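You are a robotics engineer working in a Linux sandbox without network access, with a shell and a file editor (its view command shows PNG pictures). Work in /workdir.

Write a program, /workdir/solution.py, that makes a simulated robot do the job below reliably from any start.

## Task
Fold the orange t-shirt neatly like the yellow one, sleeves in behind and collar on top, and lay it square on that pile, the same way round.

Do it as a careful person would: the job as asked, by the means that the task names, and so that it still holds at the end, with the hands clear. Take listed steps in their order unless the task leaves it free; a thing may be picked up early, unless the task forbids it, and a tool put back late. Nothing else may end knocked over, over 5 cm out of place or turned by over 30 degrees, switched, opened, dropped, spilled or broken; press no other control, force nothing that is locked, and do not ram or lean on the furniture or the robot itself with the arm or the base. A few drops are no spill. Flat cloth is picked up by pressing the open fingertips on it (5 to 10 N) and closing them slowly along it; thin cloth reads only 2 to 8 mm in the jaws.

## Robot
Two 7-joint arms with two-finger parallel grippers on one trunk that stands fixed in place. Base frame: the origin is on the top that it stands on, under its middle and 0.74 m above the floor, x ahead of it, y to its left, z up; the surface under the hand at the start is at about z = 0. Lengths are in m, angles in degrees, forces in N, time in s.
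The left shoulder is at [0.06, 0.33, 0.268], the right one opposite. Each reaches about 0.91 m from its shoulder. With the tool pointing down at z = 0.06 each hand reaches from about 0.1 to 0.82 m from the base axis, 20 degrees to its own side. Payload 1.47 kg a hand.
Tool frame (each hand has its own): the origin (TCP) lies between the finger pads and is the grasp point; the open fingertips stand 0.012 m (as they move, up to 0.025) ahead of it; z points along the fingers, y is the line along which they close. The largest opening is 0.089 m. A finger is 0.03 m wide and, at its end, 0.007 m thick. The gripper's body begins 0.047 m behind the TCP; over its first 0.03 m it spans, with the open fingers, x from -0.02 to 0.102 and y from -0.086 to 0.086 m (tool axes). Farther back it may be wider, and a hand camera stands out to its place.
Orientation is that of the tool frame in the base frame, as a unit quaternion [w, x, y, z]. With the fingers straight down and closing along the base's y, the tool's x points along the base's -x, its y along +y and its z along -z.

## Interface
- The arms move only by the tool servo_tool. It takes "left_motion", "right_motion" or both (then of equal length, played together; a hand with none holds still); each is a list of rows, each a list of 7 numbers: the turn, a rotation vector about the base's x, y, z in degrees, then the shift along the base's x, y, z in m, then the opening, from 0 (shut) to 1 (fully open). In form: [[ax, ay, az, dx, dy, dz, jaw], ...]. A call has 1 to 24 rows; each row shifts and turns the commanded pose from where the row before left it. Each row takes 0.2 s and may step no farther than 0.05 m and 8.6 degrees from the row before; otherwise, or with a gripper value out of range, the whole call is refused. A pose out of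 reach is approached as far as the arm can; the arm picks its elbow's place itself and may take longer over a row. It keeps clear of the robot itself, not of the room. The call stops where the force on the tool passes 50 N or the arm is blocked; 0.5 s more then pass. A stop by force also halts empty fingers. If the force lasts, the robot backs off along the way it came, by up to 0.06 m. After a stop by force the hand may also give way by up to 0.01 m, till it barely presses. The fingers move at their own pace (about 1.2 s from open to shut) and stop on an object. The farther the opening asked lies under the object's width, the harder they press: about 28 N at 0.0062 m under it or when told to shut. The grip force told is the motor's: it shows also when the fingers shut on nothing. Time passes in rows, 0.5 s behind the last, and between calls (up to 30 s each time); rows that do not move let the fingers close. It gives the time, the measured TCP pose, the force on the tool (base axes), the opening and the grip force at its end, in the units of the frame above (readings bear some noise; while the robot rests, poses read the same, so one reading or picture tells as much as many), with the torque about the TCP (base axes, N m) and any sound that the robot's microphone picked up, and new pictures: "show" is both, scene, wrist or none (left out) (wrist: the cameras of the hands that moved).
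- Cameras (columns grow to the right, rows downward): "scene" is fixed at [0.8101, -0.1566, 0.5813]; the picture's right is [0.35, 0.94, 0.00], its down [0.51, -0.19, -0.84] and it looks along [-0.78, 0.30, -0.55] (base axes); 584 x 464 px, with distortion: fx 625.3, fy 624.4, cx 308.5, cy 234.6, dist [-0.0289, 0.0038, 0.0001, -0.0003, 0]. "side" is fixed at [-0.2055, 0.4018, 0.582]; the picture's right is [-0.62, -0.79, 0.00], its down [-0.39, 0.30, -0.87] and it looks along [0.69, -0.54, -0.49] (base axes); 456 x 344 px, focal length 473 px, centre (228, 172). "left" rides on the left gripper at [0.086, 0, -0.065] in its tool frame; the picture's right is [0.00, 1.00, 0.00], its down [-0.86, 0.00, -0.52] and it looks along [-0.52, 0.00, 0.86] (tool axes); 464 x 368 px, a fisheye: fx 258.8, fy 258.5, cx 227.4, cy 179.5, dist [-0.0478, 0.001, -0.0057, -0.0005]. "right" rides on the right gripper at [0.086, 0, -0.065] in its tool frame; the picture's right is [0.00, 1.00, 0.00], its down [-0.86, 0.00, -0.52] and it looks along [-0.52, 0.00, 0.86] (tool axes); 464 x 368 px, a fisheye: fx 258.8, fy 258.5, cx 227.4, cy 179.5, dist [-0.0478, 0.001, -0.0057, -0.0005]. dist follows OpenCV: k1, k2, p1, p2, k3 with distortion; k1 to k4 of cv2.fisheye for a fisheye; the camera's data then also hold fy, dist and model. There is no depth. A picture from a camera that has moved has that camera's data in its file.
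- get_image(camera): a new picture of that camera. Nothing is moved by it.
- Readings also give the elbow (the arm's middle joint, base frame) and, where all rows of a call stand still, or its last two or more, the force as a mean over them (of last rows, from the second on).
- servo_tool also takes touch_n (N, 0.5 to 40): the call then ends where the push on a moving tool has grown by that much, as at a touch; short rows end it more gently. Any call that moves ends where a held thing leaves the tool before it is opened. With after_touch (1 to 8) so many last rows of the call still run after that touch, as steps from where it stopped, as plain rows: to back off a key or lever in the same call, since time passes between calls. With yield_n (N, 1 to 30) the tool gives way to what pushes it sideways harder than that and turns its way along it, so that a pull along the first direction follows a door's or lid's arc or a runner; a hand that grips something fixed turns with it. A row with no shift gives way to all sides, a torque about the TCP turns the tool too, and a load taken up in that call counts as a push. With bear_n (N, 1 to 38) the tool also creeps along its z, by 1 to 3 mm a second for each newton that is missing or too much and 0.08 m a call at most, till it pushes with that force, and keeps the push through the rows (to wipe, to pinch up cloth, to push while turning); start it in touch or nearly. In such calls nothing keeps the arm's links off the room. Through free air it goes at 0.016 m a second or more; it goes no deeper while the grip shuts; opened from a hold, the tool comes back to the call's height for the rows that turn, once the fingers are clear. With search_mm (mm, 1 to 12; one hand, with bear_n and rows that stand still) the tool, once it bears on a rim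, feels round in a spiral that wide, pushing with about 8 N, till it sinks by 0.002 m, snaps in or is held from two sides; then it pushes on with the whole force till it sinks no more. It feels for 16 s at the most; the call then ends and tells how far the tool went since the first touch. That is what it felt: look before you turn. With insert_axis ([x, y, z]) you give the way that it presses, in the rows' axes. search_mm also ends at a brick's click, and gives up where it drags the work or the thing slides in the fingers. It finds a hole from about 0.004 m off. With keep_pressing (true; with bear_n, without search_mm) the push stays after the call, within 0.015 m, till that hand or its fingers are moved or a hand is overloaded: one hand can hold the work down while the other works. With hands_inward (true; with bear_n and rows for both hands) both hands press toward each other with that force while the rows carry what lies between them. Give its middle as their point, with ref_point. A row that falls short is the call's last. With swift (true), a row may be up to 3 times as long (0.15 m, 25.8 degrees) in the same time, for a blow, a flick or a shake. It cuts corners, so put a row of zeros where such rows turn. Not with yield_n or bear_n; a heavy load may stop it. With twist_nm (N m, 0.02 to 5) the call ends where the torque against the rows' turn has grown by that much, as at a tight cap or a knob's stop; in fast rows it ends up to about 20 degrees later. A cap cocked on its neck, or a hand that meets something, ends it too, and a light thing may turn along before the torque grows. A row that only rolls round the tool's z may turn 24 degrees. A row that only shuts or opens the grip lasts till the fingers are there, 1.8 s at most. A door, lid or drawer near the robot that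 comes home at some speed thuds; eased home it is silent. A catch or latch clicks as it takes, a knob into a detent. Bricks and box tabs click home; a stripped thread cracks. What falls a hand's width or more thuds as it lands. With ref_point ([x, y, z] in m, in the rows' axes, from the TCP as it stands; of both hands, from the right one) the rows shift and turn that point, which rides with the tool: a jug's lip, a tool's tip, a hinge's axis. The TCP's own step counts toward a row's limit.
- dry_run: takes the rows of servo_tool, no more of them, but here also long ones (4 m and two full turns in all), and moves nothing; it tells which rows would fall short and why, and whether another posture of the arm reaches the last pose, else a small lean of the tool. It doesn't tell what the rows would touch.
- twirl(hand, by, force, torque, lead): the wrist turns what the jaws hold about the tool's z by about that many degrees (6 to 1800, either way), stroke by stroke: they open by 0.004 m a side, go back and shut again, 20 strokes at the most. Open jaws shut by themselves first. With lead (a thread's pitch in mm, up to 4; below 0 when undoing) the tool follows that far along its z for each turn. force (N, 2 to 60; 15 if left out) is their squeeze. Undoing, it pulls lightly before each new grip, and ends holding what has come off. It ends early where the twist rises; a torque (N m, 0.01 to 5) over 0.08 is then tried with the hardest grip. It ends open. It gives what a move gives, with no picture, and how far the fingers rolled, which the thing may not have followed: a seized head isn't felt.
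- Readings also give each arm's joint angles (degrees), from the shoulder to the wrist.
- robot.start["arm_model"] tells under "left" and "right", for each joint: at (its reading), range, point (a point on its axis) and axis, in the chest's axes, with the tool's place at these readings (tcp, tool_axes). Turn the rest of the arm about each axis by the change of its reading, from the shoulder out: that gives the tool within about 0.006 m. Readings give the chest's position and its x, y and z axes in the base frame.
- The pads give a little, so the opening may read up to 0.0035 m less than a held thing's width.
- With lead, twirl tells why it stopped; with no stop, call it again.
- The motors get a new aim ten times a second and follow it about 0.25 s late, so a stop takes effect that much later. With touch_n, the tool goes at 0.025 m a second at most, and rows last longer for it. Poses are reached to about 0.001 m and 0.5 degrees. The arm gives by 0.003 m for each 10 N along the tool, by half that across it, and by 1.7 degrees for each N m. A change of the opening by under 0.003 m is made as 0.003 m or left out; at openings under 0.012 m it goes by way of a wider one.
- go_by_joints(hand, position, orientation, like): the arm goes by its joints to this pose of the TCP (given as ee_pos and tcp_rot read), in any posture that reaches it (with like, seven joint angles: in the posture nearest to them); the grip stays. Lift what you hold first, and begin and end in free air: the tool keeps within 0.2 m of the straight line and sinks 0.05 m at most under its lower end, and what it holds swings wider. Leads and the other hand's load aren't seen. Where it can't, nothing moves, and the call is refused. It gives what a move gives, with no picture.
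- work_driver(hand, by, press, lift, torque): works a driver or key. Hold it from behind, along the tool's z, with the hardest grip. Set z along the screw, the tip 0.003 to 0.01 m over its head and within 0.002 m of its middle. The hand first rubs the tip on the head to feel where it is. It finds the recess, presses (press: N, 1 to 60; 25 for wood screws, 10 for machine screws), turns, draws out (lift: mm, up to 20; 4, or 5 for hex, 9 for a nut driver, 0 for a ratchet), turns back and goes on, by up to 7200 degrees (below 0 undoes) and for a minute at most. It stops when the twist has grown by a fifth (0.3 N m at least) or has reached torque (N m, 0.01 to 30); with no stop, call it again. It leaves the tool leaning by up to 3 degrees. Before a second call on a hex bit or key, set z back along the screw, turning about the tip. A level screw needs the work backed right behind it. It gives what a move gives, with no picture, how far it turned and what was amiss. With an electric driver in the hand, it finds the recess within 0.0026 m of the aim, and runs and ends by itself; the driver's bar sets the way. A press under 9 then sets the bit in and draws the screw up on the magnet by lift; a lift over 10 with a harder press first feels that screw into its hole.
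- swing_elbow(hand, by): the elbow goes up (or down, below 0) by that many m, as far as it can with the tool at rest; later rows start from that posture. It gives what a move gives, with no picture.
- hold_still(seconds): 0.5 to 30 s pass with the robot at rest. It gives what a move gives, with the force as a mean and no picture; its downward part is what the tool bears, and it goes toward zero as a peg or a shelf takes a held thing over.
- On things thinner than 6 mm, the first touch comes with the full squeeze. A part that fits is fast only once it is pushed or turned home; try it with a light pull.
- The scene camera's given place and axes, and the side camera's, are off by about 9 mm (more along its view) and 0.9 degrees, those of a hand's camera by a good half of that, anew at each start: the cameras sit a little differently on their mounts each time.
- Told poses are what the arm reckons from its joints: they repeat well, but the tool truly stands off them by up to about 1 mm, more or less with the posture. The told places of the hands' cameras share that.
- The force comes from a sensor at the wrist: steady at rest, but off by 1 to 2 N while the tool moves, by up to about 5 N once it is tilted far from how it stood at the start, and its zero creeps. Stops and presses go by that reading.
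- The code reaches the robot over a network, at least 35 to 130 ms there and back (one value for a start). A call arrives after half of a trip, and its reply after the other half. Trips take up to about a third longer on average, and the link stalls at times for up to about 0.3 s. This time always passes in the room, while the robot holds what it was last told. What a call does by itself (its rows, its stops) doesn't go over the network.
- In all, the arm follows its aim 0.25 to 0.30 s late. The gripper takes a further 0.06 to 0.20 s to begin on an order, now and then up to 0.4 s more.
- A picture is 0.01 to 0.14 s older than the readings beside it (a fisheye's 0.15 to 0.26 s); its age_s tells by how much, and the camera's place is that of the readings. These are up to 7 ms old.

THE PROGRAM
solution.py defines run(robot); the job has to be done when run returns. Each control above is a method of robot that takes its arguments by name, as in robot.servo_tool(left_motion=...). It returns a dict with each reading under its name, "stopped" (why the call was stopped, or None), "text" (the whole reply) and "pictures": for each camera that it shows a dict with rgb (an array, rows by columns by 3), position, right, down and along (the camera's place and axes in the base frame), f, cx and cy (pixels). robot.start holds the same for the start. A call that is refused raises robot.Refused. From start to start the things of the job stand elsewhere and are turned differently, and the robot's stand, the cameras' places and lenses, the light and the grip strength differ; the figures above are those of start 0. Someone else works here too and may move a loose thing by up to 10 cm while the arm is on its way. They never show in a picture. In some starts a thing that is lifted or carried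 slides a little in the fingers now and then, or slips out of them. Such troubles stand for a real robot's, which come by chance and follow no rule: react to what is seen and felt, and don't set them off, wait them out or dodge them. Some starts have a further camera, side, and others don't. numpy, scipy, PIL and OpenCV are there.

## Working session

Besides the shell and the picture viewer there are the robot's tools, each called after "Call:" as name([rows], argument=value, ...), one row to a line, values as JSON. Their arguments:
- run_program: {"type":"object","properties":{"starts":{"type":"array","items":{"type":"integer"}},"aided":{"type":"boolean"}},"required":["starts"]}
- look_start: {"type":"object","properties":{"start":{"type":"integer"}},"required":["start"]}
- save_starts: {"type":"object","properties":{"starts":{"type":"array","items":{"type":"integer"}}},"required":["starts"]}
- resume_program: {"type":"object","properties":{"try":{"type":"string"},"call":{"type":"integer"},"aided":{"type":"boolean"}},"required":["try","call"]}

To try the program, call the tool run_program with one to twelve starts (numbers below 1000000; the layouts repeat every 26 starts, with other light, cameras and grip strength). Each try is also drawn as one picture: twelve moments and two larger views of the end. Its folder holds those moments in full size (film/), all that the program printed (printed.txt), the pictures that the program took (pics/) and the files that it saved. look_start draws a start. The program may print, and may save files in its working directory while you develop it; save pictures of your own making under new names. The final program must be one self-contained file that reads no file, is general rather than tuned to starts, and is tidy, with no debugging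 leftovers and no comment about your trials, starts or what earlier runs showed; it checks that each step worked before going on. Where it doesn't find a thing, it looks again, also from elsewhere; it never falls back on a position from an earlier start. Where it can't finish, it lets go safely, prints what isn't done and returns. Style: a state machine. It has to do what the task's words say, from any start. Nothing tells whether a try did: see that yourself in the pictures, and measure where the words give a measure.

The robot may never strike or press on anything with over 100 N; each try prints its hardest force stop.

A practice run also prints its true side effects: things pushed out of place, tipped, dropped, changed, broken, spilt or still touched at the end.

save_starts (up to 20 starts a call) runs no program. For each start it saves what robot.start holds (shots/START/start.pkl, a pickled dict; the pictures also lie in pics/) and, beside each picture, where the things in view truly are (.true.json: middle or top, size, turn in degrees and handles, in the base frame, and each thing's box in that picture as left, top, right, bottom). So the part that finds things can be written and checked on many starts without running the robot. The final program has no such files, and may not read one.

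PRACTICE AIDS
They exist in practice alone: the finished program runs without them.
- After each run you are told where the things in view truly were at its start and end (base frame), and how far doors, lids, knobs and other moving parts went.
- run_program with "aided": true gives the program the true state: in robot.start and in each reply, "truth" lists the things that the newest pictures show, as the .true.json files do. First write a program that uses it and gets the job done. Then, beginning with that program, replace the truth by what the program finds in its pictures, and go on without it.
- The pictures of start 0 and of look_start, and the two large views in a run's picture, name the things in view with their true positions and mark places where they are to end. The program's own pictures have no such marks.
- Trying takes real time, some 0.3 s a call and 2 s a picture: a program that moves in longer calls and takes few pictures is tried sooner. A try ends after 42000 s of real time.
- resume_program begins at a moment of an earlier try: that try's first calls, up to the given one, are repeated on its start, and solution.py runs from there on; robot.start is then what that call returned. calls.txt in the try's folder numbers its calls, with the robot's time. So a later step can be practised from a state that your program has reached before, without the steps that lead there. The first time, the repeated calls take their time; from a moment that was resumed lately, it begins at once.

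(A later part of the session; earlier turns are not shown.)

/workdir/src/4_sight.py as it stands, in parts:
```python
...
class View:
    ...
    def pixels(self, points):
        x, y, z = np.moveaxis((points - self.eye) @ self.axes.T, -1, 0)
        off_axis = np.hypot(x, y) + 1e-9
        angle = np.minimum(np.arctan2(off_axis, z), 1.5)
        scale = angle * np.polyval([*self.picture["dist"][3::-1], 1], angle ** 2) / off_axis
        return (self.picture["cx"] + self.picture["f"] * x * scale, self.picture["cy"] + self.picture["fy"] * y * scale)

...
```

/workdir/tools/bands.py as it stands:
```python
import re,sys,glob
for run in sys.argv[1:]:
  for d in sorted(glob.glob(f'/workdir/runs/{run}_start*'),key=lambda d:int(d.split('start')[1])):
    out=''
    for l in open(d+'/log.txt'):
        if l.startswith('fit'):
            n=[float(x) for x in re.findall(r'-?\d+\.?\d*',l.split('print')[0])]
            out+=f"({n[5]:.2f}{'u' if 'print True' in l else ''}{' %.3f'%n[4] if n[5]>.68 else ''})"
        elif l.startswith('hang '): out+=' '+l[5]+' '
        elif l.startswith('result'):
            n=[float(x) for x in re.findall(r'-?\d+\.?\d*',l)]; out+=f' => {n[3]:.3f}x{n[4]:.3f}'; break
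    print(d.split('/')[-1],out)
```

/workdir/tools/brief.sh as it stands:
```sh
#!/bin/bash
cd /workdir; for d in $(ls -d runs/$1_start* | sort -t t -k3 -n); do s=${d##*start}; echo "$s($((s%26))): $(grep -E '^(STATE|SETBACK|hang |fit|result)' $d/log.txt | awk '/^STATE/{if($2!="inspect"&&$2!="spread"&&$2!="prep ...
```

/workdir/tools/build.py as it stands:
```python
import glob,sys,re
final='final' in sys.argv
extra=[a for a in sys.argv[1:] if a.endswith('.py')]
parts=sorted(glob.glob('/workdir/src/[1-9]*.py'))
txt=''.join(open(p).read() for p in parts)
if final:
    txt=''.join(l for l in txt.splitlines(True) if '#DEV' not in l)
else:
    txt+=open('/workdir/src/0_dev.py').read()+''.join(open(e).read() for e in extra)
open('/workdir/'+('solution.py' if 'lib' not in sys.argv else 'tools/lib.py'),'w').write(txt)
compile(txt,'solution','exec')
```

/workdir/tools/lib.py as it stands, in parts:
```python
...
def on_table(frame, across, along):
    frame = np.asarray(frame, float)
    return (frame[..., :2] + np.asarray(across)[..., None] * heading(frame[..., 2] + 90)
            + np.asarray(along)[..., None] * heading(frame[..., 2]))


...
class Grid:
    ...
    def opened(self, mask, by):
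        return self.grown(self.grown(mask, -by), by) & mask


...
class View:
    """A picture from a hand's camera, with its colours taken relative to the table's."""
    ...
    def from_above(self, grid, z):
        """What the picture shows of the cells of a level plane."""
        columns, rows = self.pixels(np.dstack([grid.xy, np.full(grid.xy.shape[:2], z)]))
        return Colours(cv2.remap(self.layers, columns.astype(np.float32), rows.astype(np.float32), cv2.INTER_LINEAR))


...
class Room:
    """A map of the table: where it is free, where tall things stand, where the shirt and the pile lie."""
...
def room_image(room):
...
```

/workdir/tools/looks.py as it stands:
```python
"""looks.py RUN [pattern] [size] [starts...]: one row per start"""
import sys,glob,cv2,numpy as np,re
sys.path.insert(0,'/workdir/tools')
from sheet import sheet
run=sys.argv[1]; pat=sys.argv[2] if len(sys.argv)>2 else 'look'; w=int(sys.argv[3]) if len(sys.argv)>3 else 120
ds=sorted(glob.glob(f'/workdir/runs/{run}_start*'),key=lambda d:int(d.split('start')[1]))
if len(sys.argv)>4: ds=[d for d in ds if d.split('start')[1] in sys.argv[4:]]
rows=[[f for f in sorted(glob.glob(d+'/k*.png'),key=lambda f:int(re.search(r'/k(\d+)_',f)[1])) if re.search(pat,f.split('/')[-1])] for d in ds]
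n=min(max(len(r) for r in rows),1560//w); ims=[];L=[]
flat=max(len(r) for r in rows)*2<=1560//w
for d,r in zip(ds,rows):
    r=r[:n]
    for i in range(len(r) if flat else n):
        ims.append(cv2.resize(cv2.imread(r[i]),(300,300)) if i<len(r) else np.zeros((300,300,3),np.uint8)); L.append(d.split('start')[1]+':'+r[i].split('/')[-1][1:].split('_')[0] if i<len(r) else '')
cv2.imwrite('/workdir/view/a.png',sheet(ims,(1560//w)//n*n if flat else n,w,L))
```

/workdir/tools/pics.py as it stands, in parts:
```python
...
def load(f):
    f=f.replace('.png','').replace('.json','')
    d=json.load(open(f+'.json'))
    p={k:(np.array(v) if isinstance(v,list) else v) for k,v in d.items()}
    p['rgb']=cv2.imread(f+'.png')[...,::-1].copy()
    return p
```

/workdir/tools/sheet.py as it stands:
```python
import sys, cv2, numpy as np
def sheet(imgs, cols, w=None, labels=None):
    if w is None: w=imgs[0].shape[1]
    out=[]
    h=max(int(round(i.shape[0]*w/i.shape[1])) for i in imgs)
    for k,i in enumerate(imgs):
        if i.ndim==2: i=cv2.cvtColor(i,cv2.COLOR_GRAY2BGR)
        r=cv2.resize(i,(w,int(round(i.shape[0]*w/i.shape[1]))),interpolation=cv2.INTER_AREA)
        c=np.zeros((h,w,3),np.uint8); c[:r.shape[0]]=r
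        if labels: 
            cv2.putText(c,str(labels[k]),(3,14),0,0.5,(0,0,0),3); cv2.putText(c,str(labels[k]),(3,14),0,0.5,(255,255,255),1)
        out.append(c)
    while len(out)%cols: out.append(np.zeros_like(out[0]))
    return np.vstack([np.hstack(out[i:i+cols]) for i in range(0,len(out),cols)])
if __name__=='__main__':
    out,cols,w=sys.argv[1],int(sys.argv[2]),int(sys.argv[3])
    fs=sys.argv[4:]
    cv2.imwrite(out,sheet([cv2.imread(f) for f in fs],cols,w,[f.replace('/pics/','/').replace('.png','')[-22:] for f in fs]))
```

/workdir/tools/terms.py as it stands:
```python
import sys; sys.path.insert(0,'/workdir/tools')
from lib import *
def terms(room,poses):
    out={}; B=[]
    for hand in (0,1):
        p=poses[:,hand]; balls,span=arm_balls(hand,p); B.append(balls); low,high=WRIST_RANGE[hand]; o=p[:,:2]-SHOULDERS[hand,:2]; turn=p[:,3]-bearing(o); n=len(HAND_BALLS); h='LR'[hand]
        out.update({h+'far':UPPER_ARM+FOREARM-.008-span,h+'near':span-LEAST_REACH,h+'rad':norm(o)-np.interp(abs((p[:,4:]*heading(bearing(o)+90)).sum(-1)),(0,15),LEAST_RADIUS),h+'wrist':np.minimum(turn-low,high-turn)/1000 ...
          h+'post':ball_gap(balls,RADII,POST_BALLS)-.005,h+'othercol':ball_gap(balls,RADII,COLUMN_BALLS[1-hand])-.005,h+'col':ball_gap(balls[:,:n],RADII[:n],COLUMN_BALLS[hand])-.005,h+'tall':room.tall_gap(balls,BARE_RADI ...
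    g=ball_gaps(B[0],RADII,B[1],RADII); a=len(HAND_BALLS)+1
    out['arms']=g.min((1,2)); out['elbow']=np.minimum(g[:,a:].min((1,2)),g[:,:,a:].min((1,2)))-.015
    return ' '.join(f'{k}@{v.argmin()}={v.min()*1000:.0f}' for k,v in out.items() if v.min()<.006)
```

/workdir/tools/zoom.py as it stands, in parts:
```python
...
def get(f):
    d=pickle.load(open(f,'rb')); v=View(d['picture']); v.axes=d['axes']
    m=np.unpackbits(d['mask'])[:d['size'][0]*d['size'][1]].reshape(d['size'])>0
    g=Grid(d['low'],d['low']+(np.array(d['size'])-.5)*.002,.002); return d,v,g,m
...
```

Call:
run_program(starts=[104,106,107,110,112,113,114,116,117,124,128,129])

```text
start 104: the program ran to its end; ended at 285 s after 206 calls; force stops 0; side effects: none; picture: runs/023_start104/film.png
truly, at the start (base frame, m): orange t-shirt middle [0.342, 0.033, 0.026], its own corners (two of the hem, then the upper outer ends) [[0.361, 0.034, 0.001], [0.306, 0.072, 0.001], [0.271, 0.095, 0.005], [0.433, -0.006, 0.001]], the middle of its top edge [0.293, 0.137, 0.001], 24% lying open; folded yellow t-shirt middle [0.396, -0.349, 0.031], turned -71.0 degrees; folded white t-shirt middle [0.405, -0.339, 0.01], turned -74.0 degrees; wringer leaflet middle [0.751, 0.01, 0.133], turned 90.0 degrees
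truly, at the end (base frame, m): orange t-shirt middle [0.307, 0.019, 0.005], its own corners (two of the hem, then the upper outer ends) [[0.529, 0.181, 0.002], [0.534, -0.12, 0.008], [0.224, -0.166, 0.001], [0.202, 0.209, 0.003]], the middle of its top edge [0.115, 0.004, 0.002], 91% lying open
Not done: the shirt is not folded and not on the pile

start 106: the program ran to its end; ended at 262 s after 185 calls; force stops 0; side effects: none; picture: runs/023_start106/film.png
truly, at the start (base frame, m): orange t-shirt middle [0.265, -0.059, 0.026], its own corners (two of the hem, then the upper outer ends) [[0.281, -0.071, 0.001], [0.264, -0.006, 0.001], [0.253, 0.035, 0.005], [0.308, -0.148, 0.001]], the middle of its top edge [0.297, 0.051, 0.001], 24% lying open; folded yellow t-shirt middle [0.285, -0.428, 0.031], turned -85.0 degrees; folded white t-shirt middle [0.297, -0.42, 0.01], turned -88.0 degrees; wringer leaflet middle [0.701, -0.09, 0.133], turned 90.0 degrees
truly, at the end (base frame, m): orange t-shirt middle [0.363, 0.091, 0.005], its own corners (two of the hem, then the upper outer ends) [[0.235, -0.14, 0.009], [0.102, 0.109, 0.008], [0.353, 0.252, 0.001], [0.547, 0.042, 0.01]], the middle of its top edge [0.527, 0.196, 0.002], 87% lying open
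Not done: the shirt is not folded and not on the pile

start 107: the program ran to its end; ended at 277 s after 180 calls; force stops 0; side effects: none; picture: runs/023_start107/film.png
truly, at the start (base frame, m): orange t-shirt middle [0.299, 0.054, 0.026], its own corners (two of the hem, then the upper outer ends) [[0.318, 0.05, 0.001], [0.276, 0.102, 0.001], [0.249, 0.135, 0.005], [0.375, -0.009, 0.001]], the middle of its top edge [0.283, 0.168, 0.001], 24% lying open; folded yellow t-shirt middle [0.29, -0.279, 0.031], turned -80.0 degrees; folded white t-shirt middle [0.3, -0.267, 0.01], turned -82.0 degrees; wringer leaflet middle [0.701, 0.01, 0.133], turned 90.0 degrees
truly, at the end (base frame, m): orange t-shirt middle [0.345, 0.088, 0.005], its own corners (two of the hem, then the upper outer ends) [[0.253, -0.143, 0.007], [0.079, 0.123, 0.008], [0.355, 0.291, 0.001], [0.507, -0.014, 0.001]], the middle of its top edge [0.513, 0.186, 0.002], 90% lying open
Not done: the shirt is not folded and not on the pile

start 110: the program ran to its end; ended at 274 s after 187 calls; force stops 0; side effects: none; picture: runs/023_start110/film.png
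truly, at the start (base frame, m): orange t-shirt middle [0.37, 0.028, 0.026], its own corners (two of the hem, then the upper outer ends) [[0.387, 0.02, 0.001], [0.358, 0.081, 0.001], [0.34, 0.119, 0.005], [0.429, -0.051, 0.001]], the middle of its top edge [0.38, 0.143, 0.001], 24% lying open; folded yellow t-shirt middle [0.257, -0.198, 0.031], turned -93.0 degrees; folded white t-shirt middle [0.267, -0.197, 0.01], turned -95.0 degrees
truly, at the end (base frame, m): orange t-shirt middle [0.417, 0.095, 0.005], its own corners (two of the hem, then the upper outer ends) [[0.163, 0.001, 0.012], [0.239, 0.297, 0.002], [0.553, 0.265, 0.001], [0.475, -0.111, 0.001]], the middle of its top edge [0.615, 0.062, 0.002], 91% lying open
Not done: the shirt is not folded and not on the pile

start 112: the program ran to its end; ended at 263 s after 189 calls; force stops 0; side effects: none; picture: runs/023_start112/film.png
truly, at the start (base frame, m): orange t-shirt middle [0.215, -0.137, 0.026], its own corners (two of the hem, then the upper outer ends) [[0.232, -0.144, 0.001], [0.2, -0.086, 0.001], [0.179, -0.049, 0.005], [0.279, -0.213, 0.001]], the middle of its top edge [0.218, -0.022, 0.001], 24% lying open; folded yellow t-shirt middle [0.354, -0.47, 0.031], turned -77.0 degrees; folded white t-shirt middle [0.364, -0.457, 0.01], turned -79.0 degrees; wringer leaflet middle [0.701, -0.19, 0.133], turned 90.0 degrees
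truly, at the end (base frame, m): orange t-shirt middle [0.384, 0.077, 0.006], its own corners (two of the hem, then the upper outer ends) [[0.239, -0.128, 0.006], [0.131, 0.096, 0.002], [0.361, 0.243, 0.001], [0.526, -0.012, 0.001]], the middle of its top edge [0.557, 0.174, 0.002], 85% lying open
Not done: the shirt is not folded and not on the pile

start 113: the program ran to its end; ended at 228 s after 172 calls; force stops 0; side effects: none; picture: runs/023_start113/film.png
truly, at the start (base frame, m): orange t-shirt middle [0.235, -0.003, 0.026], its own corners (two of the hem, then the upper outer ends) [[0.249, -0.016, 0.001], [0.241, 0.051, 0.001], [0.235, 0.092, 0.005], [0.266, -0.096, 0.001]], the middle of its top edge [0.281, 0.103, 0.001], 24% lying open; folded yellow t-shirt middle [0.396, -0.289, 0.031], turned -90.0 degrees; folded white t-shirt middle [0.406, -0.286, 0.01], turned -93.0 degrees
truly, at the end (base frame, m): orange t-shirt middle [0.388, 0.023, 0.006], its own corners (two of the hem, then the upper outer ends) [[0.219, -0.145, 0.015], [0.205, 0.153, 0.019], [0.464, 0.199, 0.001], [0.49, -0.135, 0.001]], the middle of its top edge [0.583, 0.044, 0.002], 82% lying open
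Not done: the shirt is not folded and not on the pile

start 114: the program ran to its end; ended at 265 s after 172 calls; force stops 0; side effects: guest tee is still touched; picture: runs/023_start114/film.png
truly, at the start (base frame, m): orange t-shirt middle [0.289, 0.163, 0.026], its own corners (two of the hem, then the upper outer ends) [[0.308, 0.165, 0.001], [0.254, 0.203, 0.001], [0.219, 0.227, 0.005], [0.38, 0.123, 0.001]], the middle of its top edge [0.242, 0.268, 0.001], 24% lying open; wringer leaflet middle [0.701, 0.11, 0.133], turned 90.0 degrees; folded yellow t-shirt middle [0.26, -0.164, 0.031], turned -59.0 degrees; folded white t-shirt middle [0.266, -0.159, 0.01], turned -62.0 degrees
truly, at the end (base frame, m): orange t-shirt middle [0.239, 0.14, 0.005], its own corners (two of the hem, then the upper outer ends) [[0.353, 0.38, 0.005], [0.506, 0.122, 0.012], [0.236, -0.045, 0.006], [0.071, 0.238, 0.001]], the middle of its top edge [0.073, 0.033, 0.002], 91% lying open
Not done: the shirt is not folded and not on the pile

start 116: the program ran to its end; ended at 266 s after 175 calls; force stops 0; side effects: none; picture: runs/023_start116/film.png
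truly, at the start (base frame, m): orange t-shirt middle [0.34, 0.204, 0.026], its own corners (two of the hem, then the upper outer ends) [[0.359, 0.204, 0.001], [0.305, 0.245, 0.001], [0.272, 0.27, 0.005], [0.429, 0.161, 0.001]], the middle of its top edge [0.296, 0.31, 0.001], 24% lying open; folded yellow t-shirt middle [0.261, -0.163, 0.031], turned -60.0 degrees; folded white t-shirt middle [0.266, -0.158, 0.01], turned -63.0 degrees
truly, at the end (base frame, m): orange t-shirt middle [0.415, 0.114, 0.005], its own corners (two of the hem, then the upper outer ends) [[0.166, 0.026, 0.007], [0.221, 0.264, 0.002], [0.539, 0.23, 0.001], [0.455, -0.057, 0.001]], the middle of its top edge [0.614, 0.079, 0.002], 87% lying open
Not done: the shirt is not folded and not on the pile

start 117: the program ran to its end; ended at 270 s after 178 calls; force stops 0; side effects: none; picture: runs/023_start117/film.png
truly, at the start (base frame, m): orange t-shirt middle [0.199, -0.074, 0.026], its own corners (two of the hem, then the upper outer ends) [[0.183, -0.063, 0.001], [0.202, -0.127, 0.001], [0.215, -0.167, 0.005], [0.153, 0.014, 0.001]], the middle of its top edge [0.171, -0.185, 0.001], 24% lying open; folded yellow t-shirt middle [0.371, 0.132, 0.031], turned 82.0 degrees; folded white t-shirt middle [0.361, 0.135, 0.01], turned 80.0 degrees
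truly, at the end (base frame, m): orange t-shirt middle [0.29, -0.18, 0.007], its own corners (two of the hem, then the upper outer ends) [[0.544, -0.139, 0.011], [0.415, -0.411, 0.015], [0.141, -0.245, 0.001], [0.299, 0.007, 0.001]], the middle of its top edge [0.112, -0.084, 0.005], 82% lying open
Not done: the shirt is not folded and not on the pile

start 124: the program ran to its end; ended at 262 s after 180 calls; force stops 0; side effects: none; picture: runs/023_start124/film.png
truly, at the start (base frame, m): orange t-shirt middle [0.322, 0.04, 0.026], its own corners (two of the hem, then the upper outer ends) [[0.34, 0.035, 0.001], [0.3, 0.089, 0.001], [0.275, 0.122, 0.005], [0.395, -0.026, 0.001]], the middle of its top edge [0.309, 0.154, 0.001], 24% lying open; folded yellow t-shirt middle [0.374, -0.183, 0.031], turned -79.0 degrees; folded white t-shirt middle [0.385, -0.171, 0.01], turned -81.0 degrees; wringer leaflet middle [0.701, 0.06, 0.133], turned 90.0 degrees
truly, at the end (base frame, m): orange t-shirt middle [0.334, 0.136, 0.004], its own corners (two of the hem, then the upper outer ends) [[0.212, -0.109, 0.002], [0.071, 0.158, 0.012], [0.348, 0.333, 0.001], [0.503, 0.037, 0.001]], the middle of its top edge [0.506, 0.231, 0.002], 93% lying open
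Not done: the shirt is not folded and not on the pile

start 128: the program ran to its end; ended at 259 s after 177 calls; force stops 0; side effects: none; picture: runs/023_start128/film.png
truly, at the start (base frame, m): orange t-shirt middle [0.337, 0.046, 0.026], its own corners (two of the hem, then the upper outer ends) [[0.354, 0.036, 0.001], [0.33, 0.099, 0.001], [0.314, 0.138, 0.005], [0.39, -0.038, 0.001]], the middle of its top edge [0.356, 0.159, 0.001], 24% lying open; folded yellow t-shirt middle [0.376, -0.259, 0.031], turned -76.0 degrees; folded white t-shirt middle [0.386, -0.246, 0.01], turned -78.0 degrees; wringer leaflet middle [0.751, 0.06, 0.133], turned 90.0 degrees
truly, at the end (base frame, m): orange t-shirt middle [0.315, 0.119, 0.009], its own corners (two of the hem, then the upper outer ends) [[0.471, -0.029, 0.002], [0.328, -0.011, 0.008], [0.081, 0.06, 0.012], [0.476, 0.301, 0.002]], the middle of its top edge [0.226, 0.266, 0.002], 73% lying open
Not done: the shirt is not folded and not on the pile

start 129: the program ran to its end; ended at 252 s after 178 calls; force stops 0; side effects: none; picture: runs/023_start129/film.png
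truly, at the start (base frame, m): orange t-shirt middle [0.345, 0.02, 0.026], its own corners (two of the hem, then the upper outer ends) [[0.362, 0.012, 0.001], [0.33, 0.071, 0.001], [0.31, 0.108, 0.005], [0.408, -0.056, 0.001]], the middle of its top edge [0.349, 0.135, 0.001], 24% lying open; folded yellow t-shirt middle [0.279, -0.258, 0.031], turned -71.0 degrees; folded white t-shirt middle [0.288, -0.248, 0.01], turned -73.0 degrees; wringer leaflet middle [0.751, 0.06, 0.133], turned 90.0 degrees
truly, at the end (base frame, m): orange t-shirt middle [0.376, 0.076, 0.004], its own corners (two of the hem, then the upper outer ends) [[0.209, -0.137, 0.005], [0.131, 0.157, 0.016], [0.437, 0.274, 0.001], [0.505, -0.069, 0.001]], the middle of its top edge [0.565, 0.134, 0.002], 93% lying open
Not done: the shirt is not folded and not on the pile
```

```bash
cd /workdir; python tools/bands.py 023 | sed 's/_start/ /' | awk '{print "V" (NR-1)%3, $0}' | sort; grep -c SETBACK runs/023*/log.txt | grep -v ':0'; cat > /tmp/z.py <<'EOF'
import sys; sys.path.insert(0,'/workdir/tools')
from zoom import *
ims=[];L=[]; w=195; h=.26
S=[104,106,107,110,112,113,114,116,117,124,128,129]
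for V in range(3):
  for s in S[V::3]:
    fs=sorted(glob.glob(f'/workdir/runs/023_start{s}/s*_look.pkl'),key=lambda f:int(f.split('/s')[-1].split('_')[0]))
    for f in (fs[2],fs[-1]):
        d,v,g,m=get(f); fr=d['fit'][0]; a=np.linspace(h,-h,w); xy=on_table([*on_table(fr,0,.21),fr[2]],*np.meshgrid(a,a))
        cc,r=v.pixels(np.dstack([xy,np.full((w,w),d['z'])])); im=cv2.remap(np.ascontiguousarray(d['picture']['rgb'][...,::-1]),cc.astype(np.float32),r.astype(np.float32),cv2.INTER_CUBIC)
        ims.append(np.clip(im*(200/np.percentile(im[...,2],90)),0,255).astype(np.uint8)); L.append(f'V{V} {s}')
cv2.imwrite('/workdir/view/a.png',sheet(ims,8,w,L))
EOF
python /tmp/z.py; tail -4 runs/023_start114/log.txt | cut -c1-260
```

```text
V0 023 104 (0.22) b (0.49u) h (0.39u) b (0.38u) h (0.89 1.006) h (0.89 1.026)
V0 023 110 (0.18) b (0.47u) h (0.82 1.046) h (0.89 1.040) h (0.89 1.042)
V0 023 114 (0.22) b (0.56) h (0.90 1.012) h (0.91 1.029) h (0.92 1.031)
V0 023 124 (0.18) b (0.39) h (0.89 1.024) h (0.90 1.033) h (0.90 1.047)
V1 023 106 (0.24) b (0.56) h (0.87 1.017) h (0.86 1.020) h (0.91 1.022)
V1 023 112 (0.17) b (0.47) h (0.84 1.008) h (0.84 0.998) h (0.89 1.007)
V1 023 116 (0.21) b (0.50) h (0.87 1.026) h (0.89 1.003) h (0.82 1.001)
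V1 023 128 (0.19) b (0.29u) h (0.30) b (0.26) h (0.36)
V2 023 107 (0.22) b (0.54) h (0.91 0.981) h (0.93 0.990) h (0.93 0.987)
V2 023 113 (0.24) b (0.60u) h (0.86 0.986) h (0.87 0.986) h (0.87 0.963)
V2 023 117 (0.23) b (0.51u) h (0.81 1.019) h (0.76 1.033) h (0.77 1.023)
V2 023 129 (0.18) b (0.58u) h (0.79 0.954) h (0.88 1.002) h (0.90 1.020)
runs/023_start104/log.txt:1
  pic 14 room
  mv t=265  swift | l [306, 501, 400, 215, 0, 0] f[0, 0, 0] w88.8 e[-4, 28, 54] j[-26, -32, -6, 118, -3, 95, 4] | r [232, 87, 493, 248, 7, 16] f[0, 0, 0] w88.8 e[-2, -30, 55] j[6, -22, 44, 92, 20, 86, -15]
  pic 15 look
fit [  0.435   0.252 210.487] [1.01  1.031] 0.915 0.981 [24.68 32.8 ] print False [0.9 1.  0.9 0.6 0.9 1.  0.9 1. ] foldcost 0.0
```

View /workdir/view/a.png

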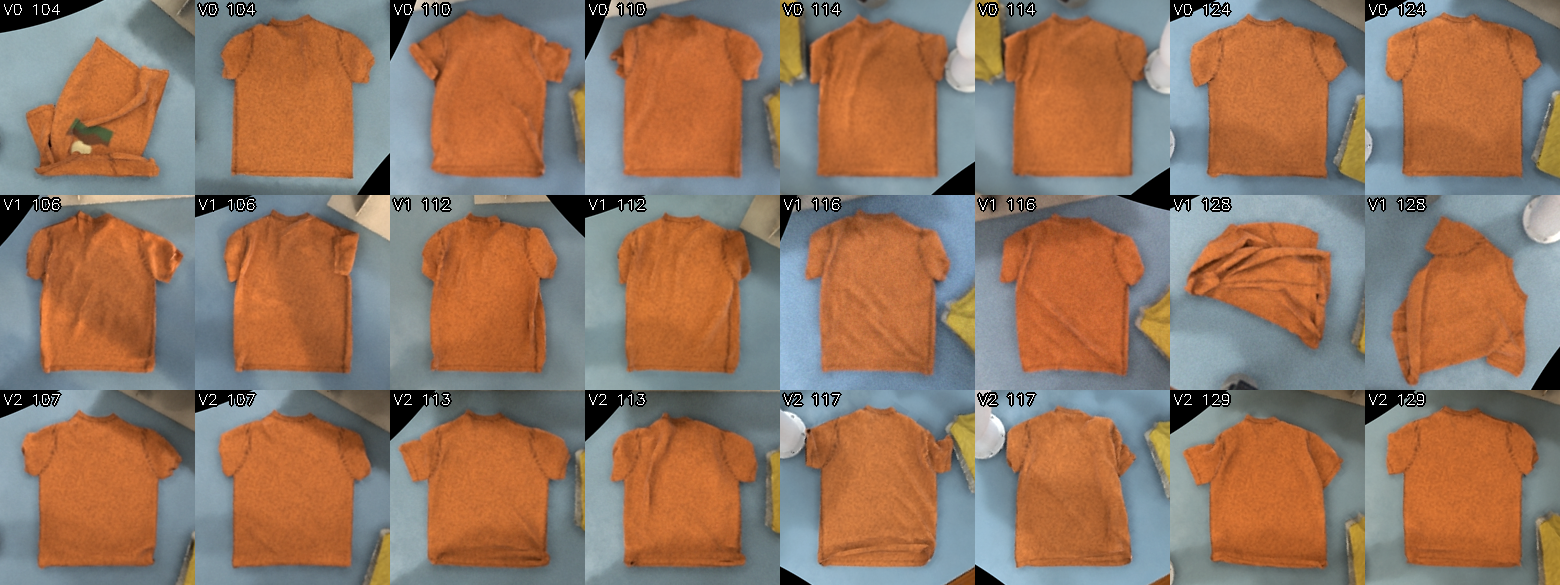

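```bash
cd /workdir && grep SETB runs/023_start104/log.txt; for s in 104 110 114 124; do echo $s $(grep -E 'bear_n|^taut|^hang' runs/023_start$s/log.txt | sed -E 's/^hang (\w+).*/\1/; s/.*bear_n.* w([0-9.]+) .* w([0-9.]+) .*/\1,\2/'); done; for s in 85 90 103 102 78 94; do echo $s $(awk '/STATE fold_side/{f=1} f' runs/022_start$s/log.txt | grep -E 'bear_n|^flap'  | sed -E 's/^flap (\S+) (\S+) (\S+) to (\S+)/[\2>\4@\3]/; s/.*bear_n.* w([0-9.]+) .* w([0-9.]+) .*/w\1,\2/; s/.*bear_n.* w([0-9.]+) .*/w\1/' | awk '/^w/{print; n=0; next} n++<2'); done; python tools/looks.py 023 look 195 104 128
```

```text
SETBACK stopped in row 4 (left hand): the held thing left the tool; the commanded pose is now the measured one
104 blind 4.4,6.5 taut 0.14 hem 5.1,3.7 blind 6.5,4.8 taut 0.2 hem 2.0,2.4 taut 0.157 hem 2.7,3.1 taut 0.154
110 blind 5.0,6.1 taut 0.146 hem 3.2,3.2 taut 0.144 hem 3.2,2.5 taut 0.145 hem 3.6,2.9 taut 0.146
114 blind 5.2,4.8 taut 0.148 hem 4.1,3.3 taut 0.143 hem 3.7,5.9 taut 0.148 hem 4.8,4.4 taut 0.146
124 blind 4.3,6.5 taut 0.143 hem 4.0,2.5 taut 0.14 hem 2.5,3.2 taut 0.147 hem 2.5,3.2 taut 0.146
85 [0.136>0.053@0.024] [0.171>0.032@0.301] w6.0,6.4 [-0.142>-0.047@0.02] [-0.2>-0.003@0.313] w5.2,4.4 w4.0,6.0 w7.6,8.0
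90 [0.14>0.048@0.02] [0.184>0.019@0.297] w5.1,4.9 [-0.137>-0.052@0.02] [-0.199>-0.003@0.302] w5.9,4.9 w5.7,4.9 w8.1,7.6
103 [0.145>0.045@0.019] [0.183>0.021@0.325] w2.4,4.4 [-0.144>-0.046@0.019] [-0.205>0.001@0.294] w5.2,3.6 w4.8,3.6 w6.8,8.4
102 [0.147>0.044@0.02] [0.196>0.009@0.311] w4.1,3.5 [-0.144>-0.046@0.02] [-0.208>0.004@0.313] w3.2 [-0.196>-0.008@0.282] [-0.189>-0.015@0.298] w4.3 w5.7,5.7 w8.1,8.4
78 [0.143>0.046@0.018] [0.208>-0.005@0.286] w4.0,4.4 [-0.137>-0.052@0.02] [-0.201>-0.002@0.296] w4.4,3.6 w6.8,5.2 w8.4,8.0
94 [0.129>0.062@0.021] [0.19>0.014@0.276] w5.7,2.7 [-0.145>-0.046@0.021] [-0.182>-0.023@0.29] w4.1,4.9 w5.9,5.1 w8.1,10.0
```

View /workdir/view/a.png

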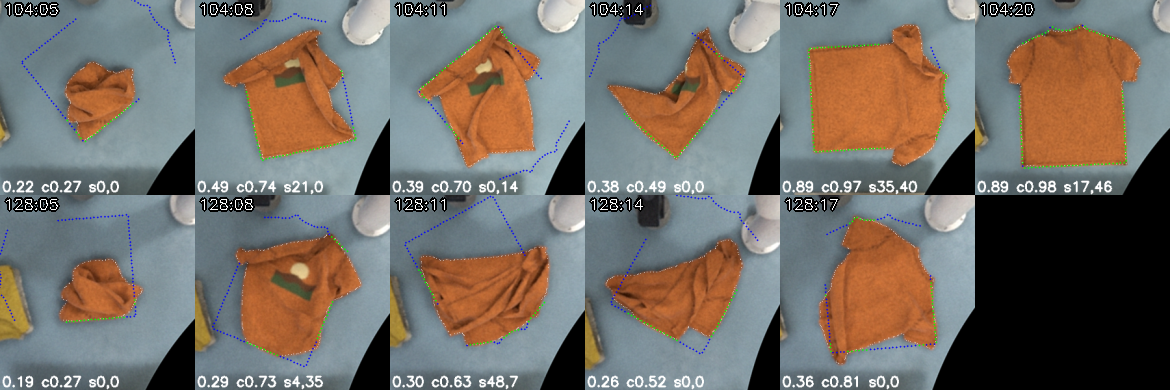

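```bash
cd /workdir
python tools/build.py lib; cat > /tmp/carve.py <<'EOF'
import sys,glob; sys.path.insert(0,'/workdir/tools')
from lib import *
from pics import load
from sheet import sheet
ims=[];L=[]
for k in (1,5,14,19,21,22,0,4):
    d=glob.glob(f'/workdir/runs/00[56]_start{k}')[0]
    vs=[View(load(f)) for f in sorted(glob.glob(d+'/pics/002_[lr]*.png'))+sorted(glob.glob(d+'/pics/003_[lr]*.png'))]
    r=Room(vs); g=r.grid; im=room_image(r); m=r.tall<0
    for z,c in zip((.06,.12,.18,.24),((200,120,0),(0,170,0),(0,100,200),(0,0,160))):
        cs=[v.from_above(g,z) for v in vs]
        m=(r.tall<0)&~np.any([g.opened(c_.table|c_.orange|c_.yellow,.008) for c_ in cs],0); im[m]=c
    ims.append(im[:205,50:310]); L.append(k)
cv2.imwrite('/workdir/view/a.png',sheet(ims,4,385,L))
EOF
python /tmp/carve.py
```

```text
(no output)
```

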